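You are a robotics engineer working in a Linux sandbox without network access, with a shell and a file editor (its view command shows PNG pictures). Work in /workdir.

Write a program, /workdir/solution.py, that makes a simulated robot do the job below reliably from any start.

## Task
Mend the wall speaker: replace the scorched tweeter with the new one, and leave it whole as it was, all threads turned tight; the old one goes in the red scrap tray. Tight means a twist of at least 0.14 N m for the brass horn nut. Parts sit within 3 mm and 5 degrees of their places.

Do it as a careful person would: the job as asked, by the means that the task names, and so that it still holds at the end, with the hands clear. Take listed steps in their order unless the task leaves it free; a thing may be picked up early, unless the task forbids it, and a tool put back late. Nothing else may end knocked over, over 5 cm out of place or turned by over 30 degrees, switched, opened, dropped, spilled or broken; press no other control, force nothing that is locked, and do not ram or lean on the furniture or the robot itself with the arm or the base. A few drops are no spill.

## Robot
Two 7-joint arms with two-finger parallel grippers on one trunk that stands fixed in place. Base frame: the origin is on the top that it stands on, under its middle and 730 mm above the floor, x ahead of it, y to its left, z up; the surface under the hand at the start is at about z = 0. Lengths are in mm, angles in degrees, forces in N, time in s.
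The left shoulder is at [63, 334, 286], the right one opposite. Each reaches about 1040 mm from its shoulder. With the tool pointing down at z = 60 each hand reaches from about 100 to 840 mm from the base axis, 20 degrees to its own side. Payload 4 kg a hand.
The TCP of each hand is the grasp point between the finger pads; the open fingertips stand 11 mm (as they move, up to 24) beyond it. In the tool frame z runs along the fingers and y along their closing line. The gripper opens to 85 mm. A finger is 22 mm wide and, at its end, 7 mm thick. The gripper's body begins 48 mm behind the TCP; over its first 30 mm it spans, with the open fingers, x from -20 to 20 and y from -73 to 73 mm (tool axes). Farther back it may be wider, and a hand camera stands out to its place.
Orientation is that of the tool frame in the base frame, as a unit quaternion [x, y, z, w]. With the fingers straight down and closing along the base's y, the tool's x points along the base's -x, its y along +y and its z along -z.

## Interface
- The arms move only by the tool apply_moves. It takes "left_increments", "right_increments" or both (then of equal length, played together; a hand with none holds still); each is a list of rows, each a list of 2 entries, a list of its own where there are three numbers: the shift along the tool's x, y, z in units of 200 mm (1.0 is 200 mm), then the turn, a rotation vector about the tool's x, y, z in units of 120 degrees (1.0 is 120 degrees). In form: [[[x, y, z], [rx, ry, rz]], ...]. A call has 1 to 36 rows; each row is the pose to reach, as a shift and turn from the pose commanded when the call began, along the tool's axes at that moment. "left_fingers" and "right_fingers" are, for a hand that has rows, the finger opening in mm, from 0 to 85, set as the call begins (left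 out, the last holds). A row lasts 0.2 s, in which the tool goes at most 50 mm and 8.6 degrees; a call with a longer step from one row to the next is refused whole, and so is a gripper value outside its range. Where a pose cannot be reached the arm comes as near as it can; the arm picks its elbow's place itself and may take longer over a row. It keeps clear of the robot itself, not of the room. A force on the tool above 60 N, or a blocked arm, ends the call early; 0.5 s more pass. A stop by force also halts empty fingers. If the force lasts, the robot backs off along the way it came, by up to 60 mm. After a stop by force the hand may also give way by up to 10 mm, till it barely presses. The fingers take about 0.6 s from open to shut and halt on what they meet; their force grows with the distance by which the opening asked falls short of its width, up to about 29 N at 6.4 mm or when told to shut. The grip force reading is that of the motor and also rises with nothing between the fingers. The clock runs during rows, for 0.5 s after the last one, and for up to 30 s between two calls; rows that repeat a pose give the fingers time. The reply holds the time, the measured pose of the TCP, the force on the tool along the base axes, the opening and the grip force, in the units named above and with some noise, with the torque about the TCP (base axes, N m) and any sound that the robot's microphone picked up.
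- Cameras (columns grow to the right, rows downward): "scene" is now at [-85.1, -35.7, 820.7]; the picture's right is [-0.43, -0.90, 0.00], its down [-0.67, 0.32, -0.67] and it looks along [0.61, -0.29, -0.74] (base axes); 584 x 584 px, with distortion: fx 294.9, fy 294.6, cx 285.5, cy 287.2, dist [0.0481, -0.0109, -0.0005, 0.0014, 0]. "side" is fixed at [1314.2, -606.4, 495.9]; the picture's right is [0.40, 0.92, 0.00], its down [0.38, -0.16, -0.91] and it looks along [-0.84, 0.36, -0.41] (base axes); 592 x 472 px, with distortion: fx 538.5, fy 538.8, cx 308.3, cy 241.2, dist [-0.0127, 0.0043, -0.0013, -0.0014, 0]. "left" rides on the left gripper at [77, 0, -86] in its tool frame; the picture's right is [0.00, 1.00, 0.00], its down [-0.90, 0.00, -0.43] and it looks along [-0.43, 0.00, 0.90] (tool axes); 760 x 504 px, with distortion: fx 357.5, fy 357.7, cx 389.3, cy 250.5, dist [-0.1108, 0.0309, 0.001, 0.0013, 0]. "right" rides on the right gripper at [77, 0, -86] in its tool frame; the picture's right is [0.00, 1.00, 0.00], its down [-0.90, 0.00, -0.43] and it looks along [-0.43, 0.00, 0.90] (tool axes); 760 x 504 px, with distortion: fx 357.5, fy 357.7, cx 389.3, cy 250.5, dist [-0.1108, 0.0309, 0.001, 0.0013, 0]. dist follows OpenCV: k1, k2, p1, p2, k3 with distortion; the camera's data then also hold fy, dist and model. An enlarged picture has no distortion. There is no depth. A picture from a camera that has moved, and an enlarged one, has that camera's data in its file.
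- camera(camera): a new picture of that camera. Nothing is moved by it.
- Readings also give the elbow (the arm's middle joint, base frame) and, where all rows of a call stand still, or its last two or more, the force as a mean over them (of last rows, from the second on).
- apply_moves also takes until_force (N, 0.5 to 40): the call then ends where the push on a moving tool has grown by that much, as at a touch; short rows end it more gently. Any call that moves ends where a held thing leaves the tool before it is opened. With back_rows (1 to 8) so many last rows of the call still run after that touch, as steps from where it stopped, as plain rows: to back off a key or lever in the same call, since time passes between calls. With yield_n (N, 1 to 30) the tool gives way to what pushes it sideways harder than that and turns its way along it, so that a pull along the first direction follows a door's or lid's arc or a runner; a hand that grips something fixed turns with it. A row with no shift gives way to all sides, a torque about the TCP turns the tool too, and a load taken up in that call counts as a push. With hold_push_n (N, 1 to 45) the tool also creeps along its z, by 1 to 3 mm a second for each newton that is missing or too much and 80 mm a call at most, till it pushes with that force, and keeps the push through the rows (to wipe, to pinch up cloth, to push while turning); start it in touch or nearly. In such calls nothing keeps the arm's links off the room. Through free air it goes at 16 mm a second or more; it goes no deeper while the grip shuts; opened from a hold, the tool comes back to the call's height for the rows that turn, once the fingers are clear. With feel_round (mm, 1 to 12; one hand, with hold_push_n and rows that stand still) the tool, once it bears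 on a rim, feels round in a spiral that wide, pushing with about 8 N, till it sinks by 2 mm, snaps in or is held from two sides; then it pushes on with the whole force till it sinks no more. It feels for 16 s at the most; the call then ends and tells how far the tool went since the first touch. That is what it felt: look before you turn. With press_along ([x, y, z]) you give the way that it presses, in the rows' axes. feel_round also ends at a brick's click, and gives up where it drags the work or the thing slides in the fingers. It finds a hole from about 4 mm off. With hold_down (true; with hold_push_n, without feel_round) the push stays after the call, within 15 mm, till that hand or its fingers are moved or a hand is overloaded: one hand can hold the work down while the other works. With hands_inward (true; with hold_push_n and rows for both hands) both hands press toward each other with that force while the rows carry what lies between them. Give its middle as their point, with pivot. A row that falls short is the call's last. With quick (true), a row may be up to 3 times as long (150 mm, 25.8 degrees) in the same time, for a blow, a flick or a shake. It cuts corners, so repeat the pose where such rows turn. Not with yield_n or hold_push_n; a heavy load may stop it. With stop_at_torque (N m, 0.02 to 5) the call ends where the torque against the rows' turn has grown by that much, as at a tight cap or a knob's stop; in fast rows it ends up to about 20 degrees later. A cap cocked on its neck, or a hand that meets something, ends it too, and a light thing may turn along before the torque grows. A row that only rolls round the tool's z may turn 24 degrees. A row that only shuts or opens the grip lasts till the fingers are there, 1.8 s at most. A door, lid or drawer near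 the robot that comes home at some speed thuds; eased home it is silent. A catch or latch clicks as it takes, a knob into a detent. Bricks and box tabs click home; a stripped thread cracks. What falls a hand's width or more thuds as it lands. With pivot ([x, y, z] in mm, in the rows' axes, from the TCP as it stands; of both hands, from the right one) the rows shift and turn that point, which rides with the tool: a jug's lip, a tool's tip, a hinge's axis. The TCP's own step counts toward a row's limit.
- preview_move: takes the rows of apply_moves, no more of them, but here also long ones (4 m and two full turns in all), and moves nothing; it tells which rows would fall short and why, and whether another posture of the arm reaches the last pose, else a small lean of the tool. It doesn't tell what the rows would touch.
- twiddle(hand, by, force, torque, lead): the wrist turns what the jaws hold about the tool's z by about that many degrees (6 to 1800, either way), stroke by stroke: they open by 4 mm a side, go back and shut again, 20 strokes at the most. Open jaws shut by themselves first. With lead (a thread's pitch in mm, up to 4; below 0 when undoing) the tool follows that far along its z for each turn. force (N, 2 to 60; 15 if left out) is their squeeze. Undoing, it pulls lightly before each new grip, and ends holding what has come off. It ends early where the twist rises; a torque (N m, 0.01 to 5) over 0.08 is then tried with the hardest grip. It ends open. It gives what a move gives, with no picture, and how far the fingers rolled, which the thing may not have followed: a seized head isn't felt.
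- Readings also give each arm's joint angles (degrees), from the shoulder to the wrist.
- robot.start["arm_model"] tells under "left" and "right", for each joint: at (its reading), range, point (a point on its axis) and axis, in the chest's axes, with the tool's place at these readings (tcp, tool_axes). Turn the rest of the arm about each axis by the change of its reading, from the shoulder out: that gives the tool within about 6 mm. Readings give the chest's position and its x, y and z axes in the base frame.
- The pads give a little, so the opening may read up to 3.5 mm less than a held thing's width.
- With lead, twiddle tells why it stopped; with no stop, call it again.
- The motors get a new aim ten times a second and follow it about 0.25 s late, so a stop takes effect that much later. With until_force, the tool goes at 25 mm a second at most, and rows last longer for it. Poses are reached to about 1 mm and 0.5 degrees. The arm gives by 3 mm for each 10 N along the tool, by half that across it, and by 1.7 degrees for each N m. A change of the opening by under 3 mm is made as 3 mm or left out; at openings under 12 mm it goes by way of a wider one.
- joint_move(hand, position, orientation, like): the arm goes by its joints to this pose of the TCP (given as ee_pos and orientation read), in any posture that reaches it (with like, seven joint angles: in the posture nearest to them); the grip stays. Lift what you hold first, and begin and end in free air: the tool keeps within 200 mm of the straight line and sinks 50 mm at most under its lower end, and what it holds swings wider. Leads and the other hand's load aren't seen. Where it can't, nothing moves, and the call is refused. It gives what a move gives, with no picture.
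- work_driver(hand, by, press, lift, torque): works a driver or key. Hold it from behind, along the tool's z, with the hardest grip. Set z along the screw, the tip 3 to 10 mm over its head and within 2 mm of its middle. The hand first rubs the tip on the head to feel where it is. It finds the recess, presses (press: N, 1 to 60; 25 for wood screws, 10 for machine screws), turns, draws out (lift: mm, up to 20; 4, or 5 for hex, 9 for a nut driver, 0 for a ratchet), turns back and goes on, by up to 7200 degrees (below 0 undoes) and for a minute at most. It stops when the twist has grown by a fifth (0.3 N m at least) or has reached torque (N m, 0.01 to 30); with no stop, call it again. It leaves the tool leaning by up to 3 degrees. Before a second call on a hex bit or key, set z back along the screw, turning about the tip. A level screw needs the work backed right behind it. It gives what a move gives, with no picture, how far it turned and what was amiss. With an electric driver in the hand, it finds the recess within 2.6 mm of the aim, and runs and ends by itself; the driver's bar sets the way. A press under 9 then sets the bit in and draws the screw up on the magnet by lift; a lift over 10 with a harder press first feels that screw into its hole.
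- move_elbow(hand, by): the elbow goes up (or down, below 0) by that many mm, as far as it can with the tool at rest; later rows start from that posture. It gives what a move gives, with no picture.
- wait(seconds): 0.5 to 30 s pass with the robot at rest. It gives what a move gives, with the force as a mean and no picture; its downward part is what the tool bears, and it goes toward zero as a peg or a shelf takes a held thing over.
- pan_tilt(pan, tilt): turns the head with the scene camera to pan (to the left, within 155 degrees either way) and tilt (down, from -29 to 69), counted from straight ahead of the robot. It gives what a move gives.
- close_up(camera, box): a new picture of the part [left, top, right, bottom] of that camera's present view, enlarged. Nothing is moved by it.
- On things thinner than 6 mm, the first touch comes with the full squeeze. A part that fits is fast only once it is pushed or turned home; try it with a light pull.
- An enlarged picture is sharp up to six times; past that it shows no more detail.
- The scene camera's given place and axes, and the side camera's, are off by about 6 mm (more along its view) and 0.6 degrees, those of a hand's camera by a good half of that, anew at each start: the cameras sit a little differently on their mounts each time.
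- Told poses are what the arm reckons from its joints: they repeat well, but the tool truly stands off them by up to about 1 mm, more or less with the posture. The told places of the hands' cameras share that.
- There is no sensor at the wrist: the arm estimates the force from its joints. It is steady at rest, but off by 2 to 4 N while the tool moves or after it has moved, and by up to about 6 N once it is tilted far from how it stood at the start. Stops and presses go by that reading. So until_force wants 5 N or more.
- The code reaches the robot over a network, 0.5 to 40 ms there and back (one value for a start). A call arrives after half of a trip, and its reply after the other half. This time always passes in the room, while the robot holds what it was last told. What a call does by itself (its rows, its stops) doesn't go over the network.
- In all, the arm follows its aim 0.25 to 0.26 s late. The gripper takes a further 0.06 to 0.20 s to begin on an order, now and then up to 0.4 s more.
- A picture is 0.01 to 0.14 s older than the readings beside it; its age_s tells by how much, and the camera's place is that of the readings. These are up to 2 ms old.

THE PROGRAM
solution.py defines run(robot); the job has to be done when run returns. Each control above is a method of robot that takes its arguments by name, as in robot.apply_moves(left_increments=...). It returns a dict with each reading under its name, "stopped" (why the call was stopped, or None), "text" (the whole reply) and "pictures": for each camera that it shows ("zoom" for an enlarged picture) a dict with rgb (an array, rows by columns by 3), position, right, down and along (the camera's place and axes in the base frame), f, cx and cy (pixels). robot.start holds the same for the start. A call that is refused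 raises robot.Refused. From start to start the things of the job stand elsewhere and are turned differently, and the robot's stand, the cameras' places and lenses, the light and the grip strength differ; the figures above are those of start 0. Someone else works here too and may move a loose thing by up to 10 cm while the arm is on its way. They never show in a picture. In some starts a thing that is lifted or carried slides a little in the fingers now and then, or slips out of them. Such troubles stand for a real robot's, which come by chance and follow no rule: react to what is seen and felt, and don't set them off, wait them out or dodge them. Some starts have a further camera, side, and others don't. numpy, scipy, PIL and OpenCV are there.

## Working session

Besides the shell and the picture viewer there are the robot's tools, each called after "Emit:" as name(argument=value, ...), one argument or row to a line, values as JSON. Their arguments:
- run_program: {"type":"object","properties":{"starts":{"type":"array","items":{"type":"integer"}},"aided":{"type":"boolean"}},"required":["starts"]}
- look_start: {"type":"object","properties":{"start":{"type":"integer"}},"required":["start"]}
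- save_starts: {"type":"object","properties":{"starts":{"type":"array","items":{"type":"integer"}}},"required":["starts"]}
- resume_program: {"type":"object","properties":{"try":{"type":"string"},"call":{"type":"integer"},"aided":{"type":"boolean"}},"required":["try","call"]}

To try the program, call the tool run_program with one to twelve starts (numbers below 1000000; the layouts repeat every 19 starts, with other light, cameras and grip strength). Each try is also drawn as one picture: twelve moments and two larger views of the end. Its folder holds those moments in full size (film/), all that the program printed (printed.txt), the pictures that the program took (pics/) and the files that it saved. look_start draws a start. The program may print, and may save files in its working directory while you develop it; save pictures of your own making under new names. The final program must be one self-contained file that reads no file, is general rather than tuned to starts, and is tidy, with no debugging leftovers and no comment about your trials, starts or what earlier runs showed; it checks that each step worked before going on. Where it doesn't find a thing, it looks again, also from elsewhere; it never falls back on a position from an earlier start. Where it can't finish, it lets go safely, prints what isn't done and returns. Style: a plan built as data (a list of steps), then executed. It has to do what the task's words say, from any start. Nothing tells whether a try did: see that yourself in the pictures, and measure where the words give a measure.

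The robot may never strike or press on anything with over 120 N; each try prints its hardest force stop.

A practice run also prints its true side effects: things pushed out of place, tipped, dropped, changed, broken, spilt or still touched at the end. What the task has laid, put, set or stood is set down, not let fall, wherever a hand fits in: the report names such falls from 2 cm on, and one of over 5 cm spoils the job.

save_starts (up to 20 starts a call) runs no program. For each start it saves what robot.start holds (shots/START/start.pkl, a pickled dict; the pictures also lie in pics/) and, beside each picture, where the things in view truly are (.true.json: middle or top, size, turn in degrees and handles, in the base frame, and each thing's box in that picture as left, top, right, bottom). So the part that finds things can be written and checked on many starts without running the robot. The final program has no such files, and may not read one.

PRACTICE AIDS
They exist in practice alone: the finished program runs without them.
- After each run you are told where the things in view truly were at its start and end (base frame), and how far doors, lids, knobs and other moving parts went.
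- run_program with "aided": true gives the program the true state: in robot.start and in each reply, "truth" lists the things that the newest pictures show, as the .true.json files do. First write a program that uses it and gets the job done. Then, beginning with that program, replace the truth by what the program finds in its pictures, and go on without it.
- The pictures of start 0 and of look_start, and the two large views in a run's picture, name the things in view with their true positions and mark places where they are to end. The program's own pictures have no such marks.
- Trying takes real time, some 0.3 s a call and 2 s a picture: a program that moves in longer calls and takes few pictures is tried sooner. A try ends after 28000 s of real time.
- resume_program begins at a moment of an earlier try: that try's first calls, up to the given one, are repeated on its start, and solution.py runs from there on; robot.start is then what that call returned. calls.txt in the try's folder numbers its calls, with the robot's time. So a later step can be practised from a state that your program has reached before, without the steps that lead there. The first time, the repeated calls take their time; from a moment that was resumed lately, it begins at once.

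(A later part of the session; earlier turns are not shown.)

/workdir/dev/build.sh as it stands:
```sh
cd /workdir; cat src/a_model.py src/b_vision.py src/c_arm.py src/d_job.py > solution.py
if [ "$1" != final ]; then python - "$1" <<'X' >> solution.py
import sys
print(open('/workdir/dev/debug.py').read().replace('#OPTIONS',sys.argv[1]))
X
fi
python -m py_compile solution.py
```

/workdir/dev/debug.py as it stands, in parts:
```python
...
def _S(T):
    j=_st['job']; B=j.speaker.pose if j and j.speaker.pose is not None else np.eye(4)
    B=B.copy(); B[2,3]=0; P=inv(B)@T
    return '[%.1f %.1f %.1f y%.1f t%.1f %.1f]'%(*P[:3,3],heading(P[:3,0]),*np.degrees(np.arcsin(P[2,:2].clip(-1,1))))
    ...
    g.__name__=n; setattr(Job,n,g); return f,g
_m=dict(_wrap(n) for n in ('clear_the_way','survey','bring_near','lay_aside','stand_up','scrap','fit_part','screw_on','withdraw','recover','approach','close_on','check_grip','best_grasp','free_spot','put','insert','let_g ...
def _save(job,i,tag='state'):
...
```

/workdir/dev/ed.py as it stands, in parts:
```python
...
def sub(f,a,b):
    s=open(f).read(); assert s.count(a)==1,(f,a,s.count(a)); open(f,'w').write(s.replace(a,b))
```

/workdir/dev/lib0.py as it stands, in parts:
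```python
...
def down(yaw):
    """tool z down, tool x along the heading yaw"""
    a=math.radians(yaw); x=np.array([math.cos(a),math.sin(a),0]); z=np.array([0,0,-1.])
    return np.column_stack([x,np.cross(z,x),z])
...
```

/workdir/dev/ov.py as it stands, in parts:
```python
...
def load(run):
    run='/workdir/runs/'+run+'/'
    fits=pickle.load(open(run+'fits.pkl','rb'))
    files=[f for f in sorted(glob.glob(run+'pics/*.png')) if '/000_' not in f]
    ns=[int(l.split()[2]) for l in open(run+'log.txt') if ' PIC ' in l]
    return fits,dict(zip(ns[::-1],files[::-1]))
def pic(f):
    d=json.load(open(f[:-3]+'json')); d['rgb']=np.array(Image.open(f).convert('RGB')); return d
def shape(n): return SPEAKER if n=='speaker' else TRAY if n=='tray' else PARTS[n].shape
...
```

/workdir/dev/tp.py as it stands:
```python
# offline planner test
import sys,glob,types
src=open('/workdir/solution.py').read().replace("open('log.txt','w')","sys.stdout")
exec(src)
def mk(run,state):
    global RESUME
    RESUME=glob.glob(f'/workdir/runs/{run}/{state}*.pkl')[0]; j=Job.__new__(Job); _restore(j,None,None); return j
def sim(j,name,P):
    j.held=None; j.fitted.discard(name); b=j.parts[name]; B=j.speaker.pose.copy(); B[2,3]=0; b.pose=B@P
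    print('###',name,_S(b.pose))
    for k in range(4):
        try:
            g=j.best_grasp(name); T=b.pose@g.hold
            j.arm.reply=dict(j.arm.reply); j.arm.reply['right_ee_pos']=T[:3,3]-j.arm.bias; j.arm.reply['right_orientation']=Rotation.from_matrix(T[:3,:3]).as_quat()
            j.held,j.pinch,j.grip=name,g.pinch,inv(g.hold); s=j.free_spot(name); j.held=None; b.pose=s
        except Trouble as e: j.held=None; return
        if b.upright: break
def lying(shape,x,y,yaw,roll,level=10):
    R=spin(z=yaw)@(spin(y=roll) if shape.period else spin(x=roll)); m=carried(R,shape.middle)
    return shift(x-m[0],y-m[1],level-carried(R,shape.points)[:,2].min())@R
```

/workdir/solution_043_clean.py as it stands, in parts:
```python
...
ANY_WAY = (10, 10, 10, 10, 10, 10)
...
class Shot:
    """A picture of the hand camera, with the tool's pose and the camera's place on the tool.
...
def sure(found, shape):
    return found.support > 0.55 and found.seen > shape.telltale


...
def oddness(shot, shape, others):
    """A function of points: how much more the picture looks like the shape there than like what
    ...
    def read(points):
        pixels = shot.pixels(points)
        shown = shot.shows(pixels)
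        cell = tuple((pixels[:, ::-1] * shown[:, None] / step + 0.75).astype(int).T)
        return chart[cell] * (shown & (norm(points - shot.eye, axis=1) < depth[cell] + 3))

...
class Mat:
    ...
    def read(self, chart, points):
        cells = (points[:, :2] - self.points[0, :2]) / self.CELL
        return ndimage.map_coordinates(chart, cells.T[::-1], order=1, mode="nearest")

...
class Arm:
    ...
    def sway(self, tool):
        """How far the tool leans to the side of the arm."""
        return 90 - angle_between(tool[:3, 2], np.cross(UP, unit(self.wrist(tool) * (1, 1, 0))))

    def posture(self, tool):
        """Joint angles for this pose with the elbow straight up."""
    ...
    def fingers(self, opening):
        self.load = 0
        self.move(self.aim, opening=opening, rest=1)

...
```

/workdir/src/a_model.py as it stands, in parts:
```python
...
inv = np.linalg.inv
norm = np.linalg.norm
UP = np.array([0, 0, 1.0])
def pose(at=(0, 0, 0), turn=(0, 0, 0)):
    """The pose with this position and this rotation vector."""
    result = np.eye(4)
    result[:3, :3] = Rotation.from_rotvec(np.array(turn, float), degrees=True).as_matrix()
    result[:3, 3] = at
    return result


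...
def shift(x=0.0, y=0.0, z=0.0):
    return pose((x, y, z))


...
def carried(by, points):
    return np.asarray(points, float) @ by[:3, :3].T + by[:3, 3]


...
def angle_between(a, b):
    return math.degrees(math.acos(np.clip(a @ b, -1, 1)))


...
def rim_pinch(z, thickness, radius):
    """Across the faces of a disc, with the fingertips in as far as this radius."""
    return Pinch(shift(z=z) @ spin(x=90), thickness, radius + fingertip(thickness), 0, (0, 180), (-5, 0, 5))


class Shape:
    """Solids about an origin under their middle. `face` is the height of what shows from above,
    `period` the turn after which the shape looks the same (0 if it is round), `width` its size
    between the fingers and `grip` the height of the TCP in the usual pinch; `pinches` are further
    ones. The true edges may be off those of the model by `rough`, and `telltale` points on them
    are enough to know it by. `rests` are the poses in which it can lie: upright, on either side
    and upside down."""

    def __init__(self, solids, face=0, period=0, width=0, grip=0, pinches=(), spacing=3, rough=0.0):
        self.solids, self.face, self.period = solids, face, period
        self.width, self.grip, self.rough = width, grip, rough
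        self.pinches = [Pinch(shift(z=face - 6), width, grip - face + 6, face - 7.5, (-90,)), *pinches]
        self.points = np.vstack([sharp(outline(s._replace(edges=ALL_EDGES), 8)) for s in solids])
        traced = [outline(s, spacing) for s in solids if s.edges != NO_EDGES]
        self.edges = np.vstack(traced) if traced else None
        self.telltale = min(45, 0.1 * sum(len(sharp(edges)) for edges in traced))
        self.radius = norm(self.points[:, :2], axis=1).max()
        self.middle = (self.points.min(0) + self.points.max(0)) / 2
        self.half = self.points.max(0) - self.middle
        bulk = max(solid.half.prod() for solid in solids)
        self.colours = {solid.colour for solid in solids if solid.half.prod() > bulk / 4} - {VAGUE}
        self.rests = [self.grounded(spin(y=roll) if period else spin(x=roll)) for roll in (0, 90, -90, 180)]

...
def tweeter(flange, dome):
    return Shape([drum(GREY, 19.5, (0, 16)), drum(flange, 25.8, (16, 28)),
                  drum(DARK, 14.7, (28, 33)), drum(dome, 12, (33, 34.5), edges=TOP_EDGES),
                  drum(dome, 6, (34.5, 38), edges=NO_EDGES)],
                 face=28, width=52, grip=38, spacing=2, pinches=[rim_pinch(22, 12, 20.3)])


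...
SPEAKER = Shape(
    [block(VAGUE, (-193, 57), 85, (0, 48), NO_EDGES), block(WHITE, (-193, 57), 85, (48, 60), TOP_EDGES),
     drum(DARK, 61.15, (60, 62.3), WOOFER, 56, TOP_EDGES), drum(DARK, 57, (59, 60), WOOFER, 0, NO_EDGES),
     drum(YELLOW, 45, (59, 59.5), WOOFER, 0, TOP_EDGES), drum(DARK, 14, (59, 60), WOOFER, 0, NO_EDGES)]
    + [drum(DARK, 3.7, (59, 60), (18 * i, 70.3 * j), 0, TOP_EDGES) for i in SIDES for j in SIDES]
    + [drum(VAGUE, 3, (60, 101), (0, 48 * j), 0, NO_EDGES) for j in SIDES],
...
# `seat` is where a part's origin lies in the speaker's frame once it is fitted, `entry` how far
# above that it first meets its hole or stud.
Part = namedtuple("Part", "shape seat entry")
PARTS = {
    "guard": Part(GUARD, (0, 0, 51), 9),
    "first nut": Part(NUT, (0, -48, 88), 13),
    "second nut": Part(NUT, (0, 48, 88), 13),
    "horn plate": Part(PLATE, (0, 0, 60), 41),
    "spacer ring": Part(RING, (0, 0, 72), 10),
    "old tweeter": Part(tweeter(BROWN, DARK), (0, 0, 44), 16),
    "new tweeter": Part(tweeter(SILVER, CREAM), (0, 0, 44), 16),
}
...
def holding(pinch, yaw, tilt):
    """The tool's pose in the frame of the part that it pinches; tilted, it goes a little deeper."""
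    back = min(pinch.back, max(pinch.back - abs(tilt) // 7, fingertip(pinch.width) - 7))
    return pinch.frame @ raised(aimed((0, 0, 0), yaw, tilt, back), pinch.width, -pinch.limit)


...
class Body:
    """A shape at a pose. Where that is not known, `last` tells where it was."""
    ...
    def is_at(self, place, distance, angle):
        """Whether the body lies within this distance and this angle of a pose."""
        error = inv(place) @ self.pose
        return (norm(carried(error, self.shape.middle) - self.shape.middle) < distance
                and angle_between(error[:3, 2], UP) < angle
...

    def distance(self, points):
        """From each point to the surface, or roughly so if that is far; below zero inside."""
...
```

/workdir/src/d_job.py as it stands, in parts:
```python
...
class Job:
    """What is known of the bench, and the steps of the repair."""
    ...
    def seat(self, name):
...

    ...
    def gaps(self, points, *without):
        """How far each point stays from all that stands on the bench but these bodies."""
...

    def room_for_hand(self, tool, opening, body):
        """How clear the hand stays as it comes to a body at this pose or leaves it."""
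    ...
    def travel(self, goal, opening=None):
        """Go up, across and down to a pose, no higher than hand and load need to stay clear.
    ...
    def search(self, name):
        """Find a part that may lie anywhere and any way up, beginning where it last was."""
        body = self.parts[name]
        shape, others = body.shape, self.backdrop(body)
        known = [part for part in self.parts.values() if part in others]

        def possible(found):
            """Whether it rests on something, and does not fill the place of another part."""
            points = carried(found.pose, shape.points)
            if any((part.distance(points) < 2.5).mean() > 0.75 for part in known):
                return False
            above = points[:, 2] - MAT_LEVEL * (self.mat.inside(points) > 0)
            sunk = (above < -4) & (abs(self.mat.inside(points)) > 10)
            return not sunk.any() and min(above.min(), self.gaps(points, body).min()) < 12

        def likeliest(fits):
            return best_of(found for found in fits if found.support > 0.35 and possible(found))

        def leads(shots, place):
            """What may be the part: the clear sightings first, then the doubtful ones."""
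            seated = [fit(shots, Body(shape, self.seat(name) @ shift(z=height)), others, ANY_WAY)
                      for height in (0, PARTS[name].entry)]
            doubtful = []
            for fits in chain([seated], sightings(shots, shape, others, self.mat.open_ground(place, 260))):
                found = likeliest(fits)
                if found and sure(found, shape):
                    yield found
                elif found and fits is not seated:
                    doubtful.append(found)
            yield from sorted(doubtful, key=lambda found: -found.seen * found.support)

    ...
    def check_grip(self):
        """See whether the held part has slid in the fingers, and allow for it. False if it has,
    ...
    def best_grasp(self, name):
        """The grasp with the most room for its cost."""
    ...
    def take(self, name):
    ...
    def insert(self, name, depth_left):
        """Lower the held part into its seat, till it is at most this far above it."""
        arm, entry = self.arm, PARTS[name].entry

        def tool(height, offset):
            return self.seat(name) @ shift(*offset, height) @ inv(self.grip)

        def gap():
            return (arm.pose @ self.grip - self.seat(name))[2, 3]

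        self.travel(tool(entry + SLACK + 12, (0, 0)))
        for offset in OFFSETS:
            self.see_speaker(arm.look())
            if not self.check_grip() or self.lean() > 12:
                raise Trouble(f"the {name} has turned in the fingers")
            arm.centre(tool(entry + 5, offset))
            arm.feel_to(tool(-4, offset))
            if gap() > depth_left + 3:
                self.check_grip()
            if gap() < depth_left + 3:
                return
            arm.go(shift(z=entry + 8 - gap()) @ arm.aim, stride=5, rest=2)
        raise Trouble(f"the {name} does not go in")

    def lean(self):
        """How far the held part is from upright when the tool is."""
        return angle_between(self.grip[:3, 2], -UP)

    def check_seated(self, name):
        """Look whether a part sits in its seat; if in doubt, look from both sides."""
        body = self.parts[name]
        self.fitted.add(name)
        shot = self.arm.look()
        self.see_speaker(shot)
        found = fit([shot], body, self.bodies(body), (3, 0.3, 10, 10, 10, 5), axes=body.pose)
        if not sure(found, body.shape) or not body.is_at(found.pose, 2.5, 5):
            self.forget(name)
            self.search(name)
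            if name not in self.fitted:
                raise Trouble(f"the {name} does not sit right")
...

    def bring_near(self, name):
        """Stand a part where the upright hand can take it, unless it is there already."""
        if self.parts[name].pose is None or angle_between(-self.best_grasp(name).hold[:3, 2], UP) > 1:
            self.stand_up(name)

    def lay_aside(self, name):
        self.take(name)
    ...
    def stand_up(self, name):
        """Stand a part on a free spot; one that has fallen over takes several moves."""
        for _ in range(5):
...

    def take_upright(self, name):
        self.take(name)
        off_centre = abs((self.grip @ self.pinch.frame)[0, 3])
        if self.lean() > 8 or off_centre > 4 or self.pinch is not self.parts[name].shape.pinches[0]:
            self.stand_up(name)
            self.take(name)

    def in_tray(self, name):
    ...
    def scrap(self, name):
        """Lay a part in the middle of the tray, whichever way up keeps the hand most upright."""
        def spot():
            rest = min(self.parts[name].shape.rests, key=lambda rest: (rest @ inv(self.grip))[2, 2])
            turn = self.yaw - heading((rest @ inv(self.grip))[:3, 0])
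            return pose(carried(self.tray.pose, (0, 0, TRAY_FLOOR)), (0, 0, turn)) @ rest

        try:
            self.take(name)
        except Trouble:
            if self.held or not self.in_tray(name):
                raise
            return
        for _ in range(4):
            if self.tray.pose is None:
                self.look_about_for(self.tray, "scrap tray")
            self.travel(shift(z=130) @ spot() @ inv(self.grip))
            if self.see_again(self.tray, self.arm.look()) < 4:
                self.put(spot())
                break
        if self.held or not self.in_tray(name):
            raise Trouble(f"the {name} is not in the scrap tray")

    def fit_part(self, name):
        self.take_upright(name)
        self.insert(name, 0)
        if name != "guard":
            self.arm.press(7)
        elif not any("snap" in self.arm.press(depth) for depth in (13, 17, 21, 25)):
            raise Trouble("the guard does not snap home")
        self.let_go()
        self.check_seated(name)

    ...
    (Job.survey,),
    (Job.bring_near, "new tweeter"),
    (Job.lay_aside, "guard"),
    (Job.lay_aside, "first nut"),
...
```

```bash
cd /workdir; cat > dev/ff.py <<'X'
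# measures of the accepted finds of search
import sys
exec(open('/workdir/dev/ov.py').read().split("if __name__")[0])
def cases(runs):
    for run in runs:
        fits,files=load(run); pics=[]; name=None; lastseen=None
        for l in open(f'/workdir/runs/{run}/log.txt'):
            if ' PIC ' in l: pics.append(int(l.split()[2]))
            if l.startswith('> search'): name=l[9:].strip()
            if l.startswith('      found'):
                a,b=pics[-2:]; fs=[f for f in fits if f['pic']==a and f['name']==name and tuple(f['freedom'])==ANY_WAY]
                if not fs: continue
                yield run,name,a,b,fs,files,l.split('found')[1].split('cpu')[0]
def measures(name,P,shots,others):
    sh=shape(name); pts=carried(P,sh.points)
    odd=[oddness(s,sh,others)(pts).mean() for s in shots]
    d=np.min([o.distance(pts) for o in others],axis=0)
    return odd,(d<-2).mean(),d.min()
if __name__=='__main__':
    seen=set()
    for run,name,a,b,fs,files,txt in cases(sys.argv[1:]):
        key=(run,name,tuple(np.round(np.array(txt.strip(' [').split()[:3],float)/8)))
        if key in seen: continue
        seen.add(key)
        others=[Body(shape(n),p) for n,p in fs[0]['others']]
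        shots=[Shot(pic(files[n]),fs[0]['mount'],fs[0]['balance'],85) for n in (a,b)]
        sp=next(o.pose for o in others if o.shape is SPEAKER).copy(); sp[2,3]=0
        c=np.array(txt.strip(' [').split()[:3],float)
        near=[f for f in fs if norm(carried(inv(sp)@f['pose'],shape(name).middle)-c)<2.5] or fs
        f=max(near,key=lambda f:f['support'])
        odd,pen,dm=measures(name,f['pose'],shots,others)
        print(run[:3],run[9:],name[:9].ljust(9),a,'sup %.2f odd %5.2f %5.2f pen %.2f %5.1f'%(f['support'],*odd,pen,dm),c.round(),txt.split(']')[1],flush=True)
X
R=$(grep -c "      found" runs/0{35,36,37,38,39,40,41,42,45,46}*/log.txt | grep -v ":0" | cut -d/ -f2); OMP_NUM_THREADS=1 timeout 550 python dev/ff.py $R
```

```text
035 101 horn plat 72 sup 0.77 odd  0.62  0.53 pen 0.00  62.8 [ 183. -123.   30.]  tilt 0 low 10.0 
035 117 guard     94 sup 0.87 odd  0.32  0.41 pen 0.11  -5.6 [ 0.  0. 98.]  tilt 0 low 61.0 
035 123 horn plat 68 sup 0.75 odd  0.51  0.40 pen 0.00  23.1 [107. -89.  30.]  tilt 0 low 10.0 
035 124 horn plat 71 sup 0.84 odd  0.34  0.23 pen 0.00  54.4 [ 193. -116.   30.]  tilt 0 low 10.0 
035 125 new tweet 14 sup 0.85 odd  0.80  0.84 pen 0.00  39.0 [-258.   85.   29.]  tilt 0 low 10.0 
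035 125 guard     29 sup 0.93 odd  0.75  0.63 pen 0.00  24.5 [302. -99.  47.]  tilt 0 low 10.0 
036 129 horn plat 71 sup 0.83 odd  0.53  0.45 pen 0.00  35.6 [123. -74.  30.]  tilt 0 low 10.0 
036 130 new tweet 14 sup 0.78 odd  0.30  0.72 pen 0.00  -0.4 [-90. -55.  89.]  tilt 1 low 70.1 
036 130 new tweet 66 sup 0.84 odd  0.77  0.75 pen 0.00  32.3 [  56. -143.   29.]  tilt 0 low 10.0 
036 130 spacer ri 82 sup 0.88 odd  0.69  0.68 pen 0.00  24.5 [107. -17.  16.]  tilt 0 low 10.0 
036 131 guard     20 sup 0.90 odd  0.39  0.32 pen 0.11  -5.0 [ 0. -0. 98.]  tilt 0 low 61.0 
036 131 first nut 35 sup 0.97 odd  0.53  0.42 pen 0.00  -0.1 [ -0. -48. 116.]  tilt 0 low 104.1 
036 131 old tweet 68 sup 1.00 odd  0.83  0.88 pen 0.00  -0.5 [40. 16. 89.]  tilt 1 low 69.5 
036 132 first nut 26 sup 0.94 odd  0.00  0.00 pen 0.00  -0.0 [ -0. -48. 117.]  tilt 1 low 105.1 
036 132 old tweet 59 sup 0.68 odd -0.04  0.00 pen 0.23  -5.3 [160. -35.  30.]  tilt 175 low 10.1 
036 132 old tweet 70 sup 0.80 odd  0.40  0.38 pen 0.00  71.2 [286. 196.  30.]  tilt 177 low 10.9 
036 132 old tweet 81 sup 0.86 odd  0.03  0.25 pen 0.00  57.0 [270. 182.  32.]  tilt 175 low 12.0 
036 132 old tweet 92 sup 0.86 odd  0.00  0.00 pen 0.00  71.6 [284. 196.  31.]  tilt 177 low 12.0 
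036 132 old tweet 132 sup 0.79 odd -0.10  0.18 pen 0.00  55.2 [271. 179.  31.]  tilt 177 low 12.1 
036 132 old tweet 240 sup 0.73 odd -0.15  0.05 pen 0.00  42.4 [285. 167.  30.]  tilt 178 low 11.2 
036 133 first nut 26 sup 0.94 odd  0.43  0.42 pen 0.00  -0.0 [  0. -48. 116.]  tilt 1 low 104.4 
036 134 new tweet 14 sup 0.79 odd  0.83  0.77 pen 0.00 138.9 [-358.  -26.   29.]  tilt 0 low 10.0 
036 134 horn plat 47 sup 0.74 odd  0.53  0.40 pen 0.00  14.2 [166. -95.  30.]  tilt 0 low 10.0 
036 134 spacer ri 64 sup 0.99 odd  0.76  0.77 pen 0.00  36.1 [ 194. -143.   16.]  tilt 0 low 10.0 
036 136 horn plat 38 sup 0.70 odd  0.75  0.67 pen 0.00  -0.0 [ 99. -41.  43.]  tilt 14 low 9.5 
036 138 first nut 26 sup 0.89 odd  0.00  0.00 pen 0.00  22.7 [ -11. -118.   22.]  tilt 0 low 10.0 
036 138 horn plat 49 sup 0.60 odd  0.00  0.00 pen 0.00   0.8 [100. -60.  30.]  tilt 0 low 10.0 
036 138 old tweet 71 sup 0.69 odd  0.00  0.00 pen 0.00  -1.5 [203.  47.  40.]  tilt 93 low 13.7 
036 138 old tweet 82 sup 0.84 odd  0.00  0.40 pen 0.00  33.9 [269. 151.  37.]  tilt 94 low 10.5 
036 138 old tweet 117 sup 0.74 odd -0.74 -0.02 pen 0.00  22.3 [286. 140.  35.]  tilt 93 low 9.0 
036 138 old tweet 126 sup 0.76 odd  0.00  0.00 pen 0.00  20.2 [284. 137.  35.]  tilt 93 low 8.7 
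036 138 old tweet 167 sup 0.77 odd  0.00  0.00 pen 0.00  17.8 [283. 135.  36.]  tilt 94 low 10.2 
036 138 old tweet 176 sup 0.75 odd  0.00  0.00 pen 0.00  23.1 [284. 140.  35.]  tilt 94 low 9.0 
036 139 spacer ri 44 sup 0.61 odd -0.15 -0.24 pen 0.35  -7.2 [-0. -0. 75.]  tilt 28 low 58.2 
036 139 horn plat 82 sup 0.83 odd  0.51  0.36 pen 0.00  30.3 [149. -88.  30.]  tilt 0 low 10.0 
037 138 old tweet 71 sup 0.67 odd  0.68  0.73 pen 0.00  -1.6 [203.  46.  40.]  tilt 93 low 13.9 
037 138 old tweet 81 sup 0.67 odd  0.60  0.75 pen 0.00  -0.0 [244.  46.  40.]  tilt 93 low 14.0 
038 132 old tweet 59 sup 0.70 odd  0.45  0.47 pen 0.23  -5.4 [160. -35.  29.]  tilt 175 low 10.0 
038 132 old tweet 69 sup 0.73 odd  0.72  0.74 pen 0.00   1.8 [243.  50.  35.]  tilt 179 low 15.9 
039 140 spacer ri 64 sup 0.98 odd  0.74  0.60 pen 0.00   0.4 [ 52. -10.  76.]  tilt 0 low 70.4 
039 140 guard     102 sup 0.63 odd  0.63  0.33 pen 0.00  15.0 [294. -90.  39.]  tilt 88 low 13.2 
039 142 spacer ri 44 sup 0.77 odd -0.14 -0.14 pen 0.00  -1.7 [-0. -0. 77.]  tilt 1 low 70.8 
039 142 spacer ri 54 sup 0.92 odd  0.75  0.54 pen 0.00  17.9 [124. -10.  16.]  tilt 0 low 10.0 
039 143 spacer ri 46 sup 0.77 odd -0.09 -0.10 pen 0.00  -1.5 [ 0.  0. 77.]  tilt 1 low 70.7 
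039 143 spacer ri 56 sup 0.92 odd  0.77  0.64 pen 0.00  11.8 [ 94. -19.  16.]  tilt 0 low 10.0 
039 143 old tweet 64 sup 0.98 odd  0.67  0.65 pen 0.00   4.4 [143. -25.  29.]  tilt 0 low 10.0 
039 143 horn plat 94 sup 0.84 odd  0.37  0.41 pen 0.00  43.4 [ 186. -105.   30.]  tilt 0 low 10.0 
039 144 first nut 80 sup 0.97 odd  0.38  0.13 pen 0.00  22.7 [  -8. -118.   22.]  tilt 0 low 10.0 
039 145 horn plat 38 sup 0.82 odd  0.40  0.30 pen 0.00  48.6 [ 174. -109.   30.]  tilt 0 low 10.0 
039 147 first nut 80 sup 0.95 odd  0.36  0.13 pen 0.00  22.4 [   2. -118.   22.]  tilt 0 low 10.0 
039 147 guard     103 sup 0.93 odd  0.69  0.56 pen 0.00  22.7 [305. -99.  47.]  tilt 0 low 10.0 
039 148 first nut 26 sup 0.97 odd  0.35  0.26 pen 0.00  23.1 [  -1. -119.   22.]  tilt 0 low 10.0 
039 148 horn plat 80 sup 0.86 odd  0.56  0.40 pen 0.00  45.3 [ 207. -113.   30.]  tilt 0 low 10.0 
039 149 horn plat 38 sup 0.83 odd  0.46  0.35 pen 0.00  30.9 [ 221. -116.   30.]  tilt 0 low 10.0 
039 149 spacer ri 53 sup 0.59 odd -0.15 -0.22 pen 0.35  -6.9 [-0. -0. 76.]  tilt 29 low 58.3 
039 149 spacer ri 77 sup 0.95 odd  0.20  0.32 pen 0.00   9.1 [226.  81.  72.]  tilt 70 low 46.3 
039 149 old tweet 85 sup 0.79 odd  0.74  0.60 pen 0.00  15.5 [ 147. -120.   40.]  tilt 0 low 20.8 
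039 149 new tweet 101 sup 0.68 odd  0.11  0.13 pen 0.10  -5.0 [ 0.  0. 73.]  tilt 0 low 54.0 
039 149 spacer ri 113 sup 0.86 odd  0.21  0.36 pen 0.00  -1.7 [209.  93.  40.]  tilt 70 low 14.1 
039 149 spacer ri 118 sup 0.80 odd  0.06  0.07 pen 0.00   0.6 [289.  64.  56.]  tilt 70 low 30.1 
039 150 horn plat 38 sup 0.81 odd  0.47  0.33 pen 0.00  36.8 [ 198. -113.   30.]  tilt 0 low 10.0 
039 150 spacer ri 55 sup 0.99 odd  0.76  0.75 pen 0.00  13.0 [283. 136.  16.]  tilt 0 low 10.0 
039 150 first nut 100 sup 0.92 odd  0.62  0.21 pen 0.00  20.6 [   2. -116.   22.]  tilt 0 low 10.0 
039 151 new tweet 57 sup 0.86 odd  0.65  0.69 pen 0.03  -7.4 [167. -67.  29.]  tilt 0 low 10.0 
039 151 spacer ri 76 sup 0.98 odd  0.76  0.76 pen 0.00  -0.0 [ 0. -0. 88.]  tilt 0 low 82.0 
040 142 spacer ri 44 sup 0.99 odd  0.76  0.54 pen 0.00  18.5 [125. -10.  16.]  tilt 0 low 10.0 
045 310 new tweet 10 sup 0.73 odd  0.55  0.55 pen 0.00 110.0 [-329.  -80.   36.]  tilt 66 low 10.3 
045 310 new tweet 19 sup 0.90 odd  0.75  0.77 pen 0.00 104.7 [ 204. -130.   29.]  tilt 0 low 10.0 
046 155 new tweet 16 sup 0.57 odd  0.73  0.70 pen 0.00  40.6 [-14. 148.  59.]  tilt 79 low 33.0 
046 155 new tweet 31 sup 0.55 odd  0.16  0.19 pen 0.01  -3.3 [  4. -87.  98.]  tilt 109 low 71.3 
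046 155 new tweet 54 sup 0.69 odd -0.10 -0.00 pen 0.15 -17.8 [-50.  89.  32.]  tilt 71 low 6.7 
046 155 new tweet 73 sup 0.63 odd  0.20  0.20 pen 0.01  -3.9 [  5. -90. 103.]  tilt 111 low 75.4 
046 155 new tweet 138 sup 0.69 odd  0.16  0.16 pen 0.09  -5.4 [ -4. -80.  80.]  tilt 105 low 52.4 
046 155 new tweet 151 sup 0.56 odd  0.14  0.19 pen 0.06  -4.7 [  1. -82.  85.]  tilt 105 low 58.1 
046 155 new tweet 168 sup 0.59 odd -0.06 -0.07 pen 0.29 -22.1 [-126.   81.   42.]  tilt 81 low 15.8 
046 155 new tweet 177 sup 0.56 odd  0.01  0.13 pen 0.10  -8.3 [ 15.  54. 109.]  tilt 102 low 82.2 
046 156 new tweet 18 sup 0.75 odd  0.03  0.01 pen 0.09  -6.1 [-14. -16. 116.]  tilt 106 low 88.5 
046 156 new tweet 26 sup 0.71 odd  0.08  0.07 pen 0.04  -5.4 [-16. -21. 121.]  tilt 105 low 94.1 
046 156 new tweet 34 sup 0.69 odd  0.06  0.05 pen 0.06  -4.0 [-15. -29. 116.]  tilt 105 low 89.2 
046 156 new tweet 48 sup 0.56 odd  0.13  0.16 pen 0.02  -3.5 [  3. -87.  98.]  tilt 110 low 71.1 
046 156 new tweet 55 sup 0.78 odd  0.13  0.13 pen 0.12  -5.9 [ -0. -79.  78.]  tilt 104 low 50.3 
046 156 new tweet 60 sup 0.57 odd  0.14  0.14 pen 0.01  -3.8 [ -8. -85.  94.]  tilt 110 low 66.2 
046 156 new tweet 75 sup 0.65 odd  0.11  0.11 pen 0.09  -5.2 [ -9. -79.  80.]  tilt 105 low 52.6 
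046 158 new tweet 44 sup 0.91 odd  0.07  0.08 pen 0.39  -9.1 [  4. -84.  72.]  tilt 79 low 46.6 
046 158 new tweet 128 sup 0.70 odd  0.76  0.66 pen 0.00  44.2 [-86. 151.  40.]  tilt 80 low 13.8 
046 158 new tweet 177 sup 0.74 odd -0.26 -0.21 pen 0.00  36.8 [ -9. 142.  52.]  tilt 109 low 25.0 
046 158 new tweet 182 sup 0.68 odd  0.68  0.77 pen 0.00  43.6 [-43. 151.  44.]  tilt 79 low 18.0 
046 159 new tweet 14 sup 0.89 odd  0.83  0.76 pen 0.00 109.2 [-326. -106.   29.]  tilt 0 low 10.0 
046 160 new tweet 14 sup 0.83 odd  0.80  0.84 pen 0.00  72.6 [-292.   62.   29.]  tilt 0 low 10.0 
046 160 new tweet 23 sup 0.70 odd  0.45  0.65 pen 0.00  -0.8 [-62.   2.  89.]  tilt 174 low 69.6 
046 160 new tweet 32 sup 0.78 odd  0.71  0.75 pen 0.00  19.6 [ 100. -100.   29.]  tilt 179 low 9.7 
046 160 new tweet 41 sup 0.55 odd  0.54  0.53 pen 0.00  89.5 [ 199. -116.   36.]  tilt 93 low 9.6 
046 162 new tweet 14 sup 0.69 odd  0.61  0.55 pen 0.00   0.4 [-132. -111.   35.]  tilt 66 low 9.7 
046 162 new tweet 19 sup 0.68 odd  0.62  0.55 pen 0.00   0.3 [-132. -111.   35.]  tilt 66 low 9.8 
046 163 new tweet 14 sup 0.92 odd  0.49  0.38 pen 0.00  -0.2 [-24. -56. 153.]  tilt 0 low 133.6 
```

```bash
cd /workdir; cat > /tmp/t5.py <<'X'
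exec(open('/workdir/dev/tp.py').read())
import glob
for run in ('035_start122','035_start117','035_start124'):
    j=mk(run,'state_09'); name='new tweeter'; b=j.parts[name]; print(run,j.speaker.pose[:3,3],j.yaw)
    for tilt in range(-30,51,10):
        hold=holding(b.shape.pinches[0],-90,tilt); T=j.seat(name)@hold
        print(tilt,_S(T),'room %.1f'%j.room_for_hand(T,66,b),'sway %.0f'%j.arm.sway(T),j.arm.posture(T).round())
X
OMP_NUM_THREADS=1 python /tmp/t5.py; cat dev/ed.py
```

```text
035_start122 [ 613.84 -406.3    10.  ] 45.00985867963712
-30 [0.0 -6.1 86.5 y-90.0 t-30.0 0.0] room -inf sway -19 [ 3. 64.  0. 48. 19. 91. 38.]
-20 [0.0 -4.8 89.2 y-90.0 t-20.0 0.0] room 0.2 sway -14 [ 0. 56.  0. 60. 14. 79. 40.]
-10 [0.0 -2.6 90.8 y-90.0 t-10.0 0.0] room 2.9 sway -7 [-4. 50.  0. 70.  8. 66. 45.]
0 [0.0 0.0 92.0 y-90.0 t0.0 0.0] room 5.8 sway -0 [-8. 46.  0. 79.  0. 55. 53.]
10 [0.0 2.6 90.8 y-90.0 t10.0 0.0] room 2.9 sway 8 [-13.  43.   0.  87. -12.  46.  66.]
20 [0.0 4.8 89.2 y-90.0 t20.0 0.0] room 0.2 sway 18 [-18.  41.   0.  94. -29.  39.  85.]
30 [0.0 6.1 86.5 y-90.0 t30.0 0.0] room -3.0 sway 28 [-23.  42.   0.  99. -49.  38. 108.]
40 [0.0 7.8 85.3 y-90.0 t40.0 0.0] room -4.2 sway 38 [-29.  44.   0. 103. -67.  42. 129.]
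50 [0.0 9.3 83.8 y-90.0 t50.0 0.0] room -5.0 sway 49 [-33.  49.   0. 105. -79.  50. 145.]
035_start117 [ 614.24 -406.04   10.  ] 45.001956766739355
-30 [0.0 -6.1 86.5 y-90.0 t-30.0 0.0] room -inf sway -19 [ 3. 64.  0. 48. 19. 91. 38.]
-20 [0.0 -4.8 89.2 y-90.0 t-20.0 0.0] room 0.2 sway -14 [ 0. 56.  0. 60. 14. 79. 40.]
-10 [0.0 -2.6 90.8 y-90.0 t-10.0 0.0] room 2.9 sway -7 [-3. 50.  0. 70.  8. 67. 45.]
0 [0.0 0.0 92.0 y-90.0 t0.0 0.0] room 5.8 sway -0 [-8. 46.  0. 79.  0. 55. 53.]
10 [0.0 2.6 90.8 y-90.0 t10.0 0.0] room 2.9 sway 8 [-13.  43.   0.  87. -12.  46.  66.]
20 [0.0 4.8 89.2 y-90.0 t20.0 0.0] room 0.2 sway 18 [-18.  41.   0.  94. -29.  39.  84.]
30 [0.0 6.1 86.5 y-90.0 t30.0 0.0] room -3.0 sway 28 [-23.  42.   0.  99. -49.  38. 108.]
40 [0.0 7.8 85.3 y-90.0 t40.0 0.0] room -4.2 sway 38 [-29.  44.   0. 103. -67.  42. 129.]
50 [0.0 9.3 83.8 y-90.0 t50.0 0.0] room -5.0 sway 49 [-33.  49.   0. 105. -79.  50. 145.]
035_start124 [ 613.25 -408.29   10.  ] 45.08276822480812
-30 [0.0 -6.1 86.5 y-90.0 t-30.0 0.0] room -inf sway -20 [ 3. 64.  0. 49. 20. 91. 38.]
-20 [0.0 -4.8 89.2 y-90.0 t-20.0 0.0] room 0.2 sway -14 [-0. 56.  0. 60. 14. 78. 40.]
-10 [0.0 -2.6 90.8 y-90.0 t-10.0 0.0] room 2.9 sway -8 [-4. 50.  0. 70.  8. 66. 45.]
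0 [0.0 0.0 92.0 y-90.0 t0.0 0.0] room 5.8 sway -0 [-8. 46.  0. 79.  0. 55. 53.]
10 [0.0 2.6 90.8 y-90.0 t10.0 0.0] room 2.9 sway 8 [-13.  43.   0.  87. -12.  46.  66.]
20 [0.0 4.8 89.2 y-90.0 t20.0 0.0] room 0.2 sway 18 [-18.  41.   0.  94. -29.  39.  85.]
30 [0.0 6.1 86.5 y-90.0 t30.0 0.0] room -3.0 sway 28 [-24.  42.   0.  99. -49.  38. 108.]
40 [0.0 7.8 85.3 y-90.0 t40.0 0.0] room -4.2 sway 38 [-29.  44.   0. 103. -67.  42. 129.]
50 [0.0 9.3 83.8 y-90.0 t50.0 0.0] room -5.0 sway 49 [-34.  49.   0. 105. -78.  50. 145.]
M,V,A,J=('/workdir/src/'+f for f in('a_model.py','b_vision.py','c_arm.py','d_job.py'))
def sub(f,a,b):
    s=open(f).read(); assert s.count(a)==1,(f,a,s.count(a)); open(f,'w').write(s.replace(a,b))
```

```bash
cd /workdir; grep -l "slipped" runs/*/printed.txt | while read f; do echo "$(echo $f | cut -d/ -f2): $(grep slipped $f | sed 's/: the part has slipped from the fingers//' | tr '\n' ';') => $(grep -E 'mended|Not done' $f | cut -c1-50)"; done; ls -d runs/0{2[5-9],3,4}*_start* | wc -l
```

```text
019_start1: lay aside guard; => Not done: lay aside guard; fit part guard; lay asi
019_start4: bring near new tweeter; => Not done: bring near new tweeter; lay aside guard;
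027_start14: fit part spacer ring;screw on second nut; => Not done: screw on second nut; fit part guard; wit
027_start18: fit part horn plate; => The speaker is mended.
027_start4: lay aside horn plate; => Not done: lay aside horn plate; lay aside spacer r
027_start9: screw on second nut; => Not done: screw on second nut; fit part guard; wit
028_start1: lay aside horn plate; => 
031_start100: bring near new tweeter; => The speaker is mended.
031_start109: bring near new tweeter; => The speaker is mended.
032_start101: bring near new tweeter;screw on first nut;screw on second nut;screw on second nut;screw on second nut; => Not done: screw on second nut; fit part guard; wit
032_start105: fit part horn plate; => The speaker is mended.
035_start101: fit part horn plate; => The speaker is mended.
035_start117: fit part guard; => The speaker is mended.
035_start124: fit part horn plate; => The speaker is mended.
035_start125: bring near new tweeter;lay aside guard; => The speaker is mended.
039_start148: lay aside first nut;screw on second nut; => Not done: screw on second nut; fit part guard; wit
043_start304: screw on second nut; => The speaker is mended.
043_start310: bring near new tweeter; => Not done: bring near new tweeter; lay aside guard;
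046_start160: bring near new tweeter; => The speaker is mended.
99
```

```bash
cd /workdir; rm -rf src_046; cp -r src src_046; python - <<'X'
exec(open('dev/ed.py').read())
sub(M,'''    between the fingers and `grip` the height of the TCP in the usual pinch; `pinches` are further
    ones. The true edges may be off those of the model by `rough`, and `telltale` points on them
    are enough to know it by. `rests` are the poses in which it can lie: upright, on either side
    and upside down."""

    def __init__(self, solids, face=0, period=0, width=0, grip=0, pinches=(), spacing=3, rough=0.0):
''','''    between the fingers, `grip` the height of the TCP and `tips` the least one of the fingertips
    in the usual pinch; `pinches` are further ones. The true edges may be off those of the model
    by `rough`, and `telltale` points on them are enough to know it by. `rests` are the poses in
    which it can lie: upright, on either side and upside down."""

    def __init__(self, solids, face=0, period=0, width=0, grip=0, tips=1.5, pinches=(), spacing=3, rough=0.0):
''')
sub(M,"grip - face + 6, face - 7.5, (-90,))","grip - face + 6, face - 6 - tips, (-90,))")
sub(M,"face=28, width=52, grip=38, spacing=2, pinches=[rim_pinch(22","face=28, width=52, grip=38, tips=17, spacing=2, pinches=[rim_pinch(22")
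sub(M,'''# above that it first meets its hole or stud.
Part = namedtuple("Part", "shape seat entry")''','''# above that it first meets its hole or stud, and `slant` how far the hand may lean to fit it.
Part = namedtuple("Part", "shape seat entry slant", defaults=[0])''')
sub(M,'''(0, 0, 44), 16),
}''','''(0, 0, 44), 16, 43),
}''')
sub(J,'''    def bring_near(self, name):
        """Stand a part where the upright hand can take it, unless it is there already."""
        if self.parts[name].pose is None or angle_between(-self.best_grasp(name).hold[:3, 2], UP) > 1:
            self.stand_up(name)

''','')
sub(J,'''    (Job.bring_near, "new tweeter"),
''','')
sub(J,'''    def take_upright(self, name):
        self.take(name)
        off_centre = abs((self.grip @ self.pinch.frame)[0, 3])
        if self.lean() > 8 or off_centre > 4 or self.pinch is not self.parts[name].shape.pinches[0]:
            self.stand_up(name)
            self.take(name)
''','''    def take_to_fit(self, name):
        """Take a part, and take it anew if it cannot be fitted as it sits in the fingers."""
        self.take(name)
        if not self.goes_in(name, 8):
            self.stand_up(name)
            self.take(name)
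''')
s=open(J).read().replace("self.take_upright(","self.take_to_fit("); open(J,'w').write(s)
sub(J,"if not self.check_grip() or self.lean() > 12:","if not self.check_grip() or not self.goes_in(name, 12):")
sub(J,'''        return angle_between(self.grip[:3, 2], -UP)
''','''        return angle_between(self.grip[:3, 2], -UP)

    def goes_in(self, name, leeway):
        """Whether the hand can bring the held part into its seat: upright, give or take
        `leeway`, or at a slant that the part allows and that leaves the hand room."""
        part, tool = PARTS[name], self.seat(name) @ inv(self.grip)
        if self.pinch is not part.shape.pinches[0]:
            return False
        if self.lean() < leeway:
            return abs((self.grip @ self.pinch.frame)[0, 3]) < leeway / 2
        return (self.lean() < part.slant
                and self.room_for_hand(tool, round(self.pinch.width + 14), self.parts[name]) > 0)
''')
X
sed -i "s/'survey','bring_near',/'survey',/" dev/debug.py; sh dev/build.sh; OMP_NUM_THREADS=1 python /tmp/t5.py | head -10
```

```text
035_start122 [ 613.84 -406.3    10.  ] 45.00985867963712
-30 [0.0 -6.1 93.1 y-90.0 t-30.0 0.0] room -inf sway -19 [ 3. 63.  0. 48. 19. 92. 38.]
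-20 [0.0 -4.8 92.7 y-90.0 t-20.0 0.0] room 3.8 sway -14 [ 0. 56.  0. 60. 14. 79. 40.]
-10 [0.0 -2.6 91.8 y-90.0 t-10.0 0.0] room 3.9 sway -7 [-4. 50.  0. 70.  8. 67. 45.]
0 [0.0 0.0 92.0 y-90.0 t0.0 0.0] room 5.8 sway -0 [-8. 46.  0. 79.  0. 55. 53.]
10 [0.0 2.6 91.8 y-90.0 t10.0 0.0] room 3.9 sway 8 [-13.  42.   0.  87. -12.  46.  66.]
20 [0.0 4.8 92.7 y-90.0 t20.0 0.0] room 3.8 sway 18 [-18.  41.   0.  94. -28.  40.  84.]
30 [0.0 6.1 93.1 y-90.0 t30.0 0.0] room 3.6 sway 28 [-23.  41.   0.  99. -48.  39. 107.]
40 [0.0 7.8 92.7 y-90.0 t40.0 0.0] room 3.3 sway 38 [-29.  43.   0. 103. -66.  42. 128.]
50 [0.0 9.3 91.7 y-90.0 t50.0 0.0] room -7.3 sway 49 [-33.  48.   0. 105. -78.  50. 144.]
```

```bash
cd /workdir; python - <<'X'
exec(open('dev/ed.py').read())
sub(M,"tips=17","tips=15")
sub(J,"part, tool = PARTS[name], self.seat(name) @ inv(self.grip)","part, tool = PARTS[name], self.seat(name) @ shift(z=3) @ inv(self.grip)")
sub(J,"self.travel(shift(z=130) @ spot()","self.travel(shift(z=90) @ spot()")
sub(J,'''        known = [part for part in self.parts.values() if part in others]

        def possible(found):
            """Whether it rests on something, and does not fill the place of another part."""
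            points = carried(found.pose, shape.points)
            if any((part.distance(points) < 2.5).mean() > 0.75 for part in known):
                return False
''','''        known = [part for part in self.parts.values() if part in others]

        def possible(found):
            """Whether it rests on something, and does not fill the place of another thing."""
            points = carried(found.pose, shape.points)
            if (any((part.distance(points) < 2.5).mean() > 0.75 for part in known)
                    or (self.mat.read(self.mat.to_strange, points) < 0).mean() > 0.5):
                return False
''')
sub(J,'''        def likeliest(fits):''','''        def phantom(found, shots):
            """Whether it is sunk into something away from its seat, and does not stand out."""
            points = carried(found.pose, shape.points)
            return (self.gaps(points, body).min() < -2.5 and not Body(shape, found.pose).is_at(self.seat(name), 9, 15)
                    and all(oddness(shot, shape, others)(points).mean() < 0.3 for shot in shots))

        def likeliest(fits):''')
sub(J,"if found and sure(found, shape):\n                    return self.settle_at","if found and sure(found, shape) and not phantom(found, close):\n                    return self.settle_at")
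X
sh dev/build.sh "STEPS=10"
```

```text
(no output)
```

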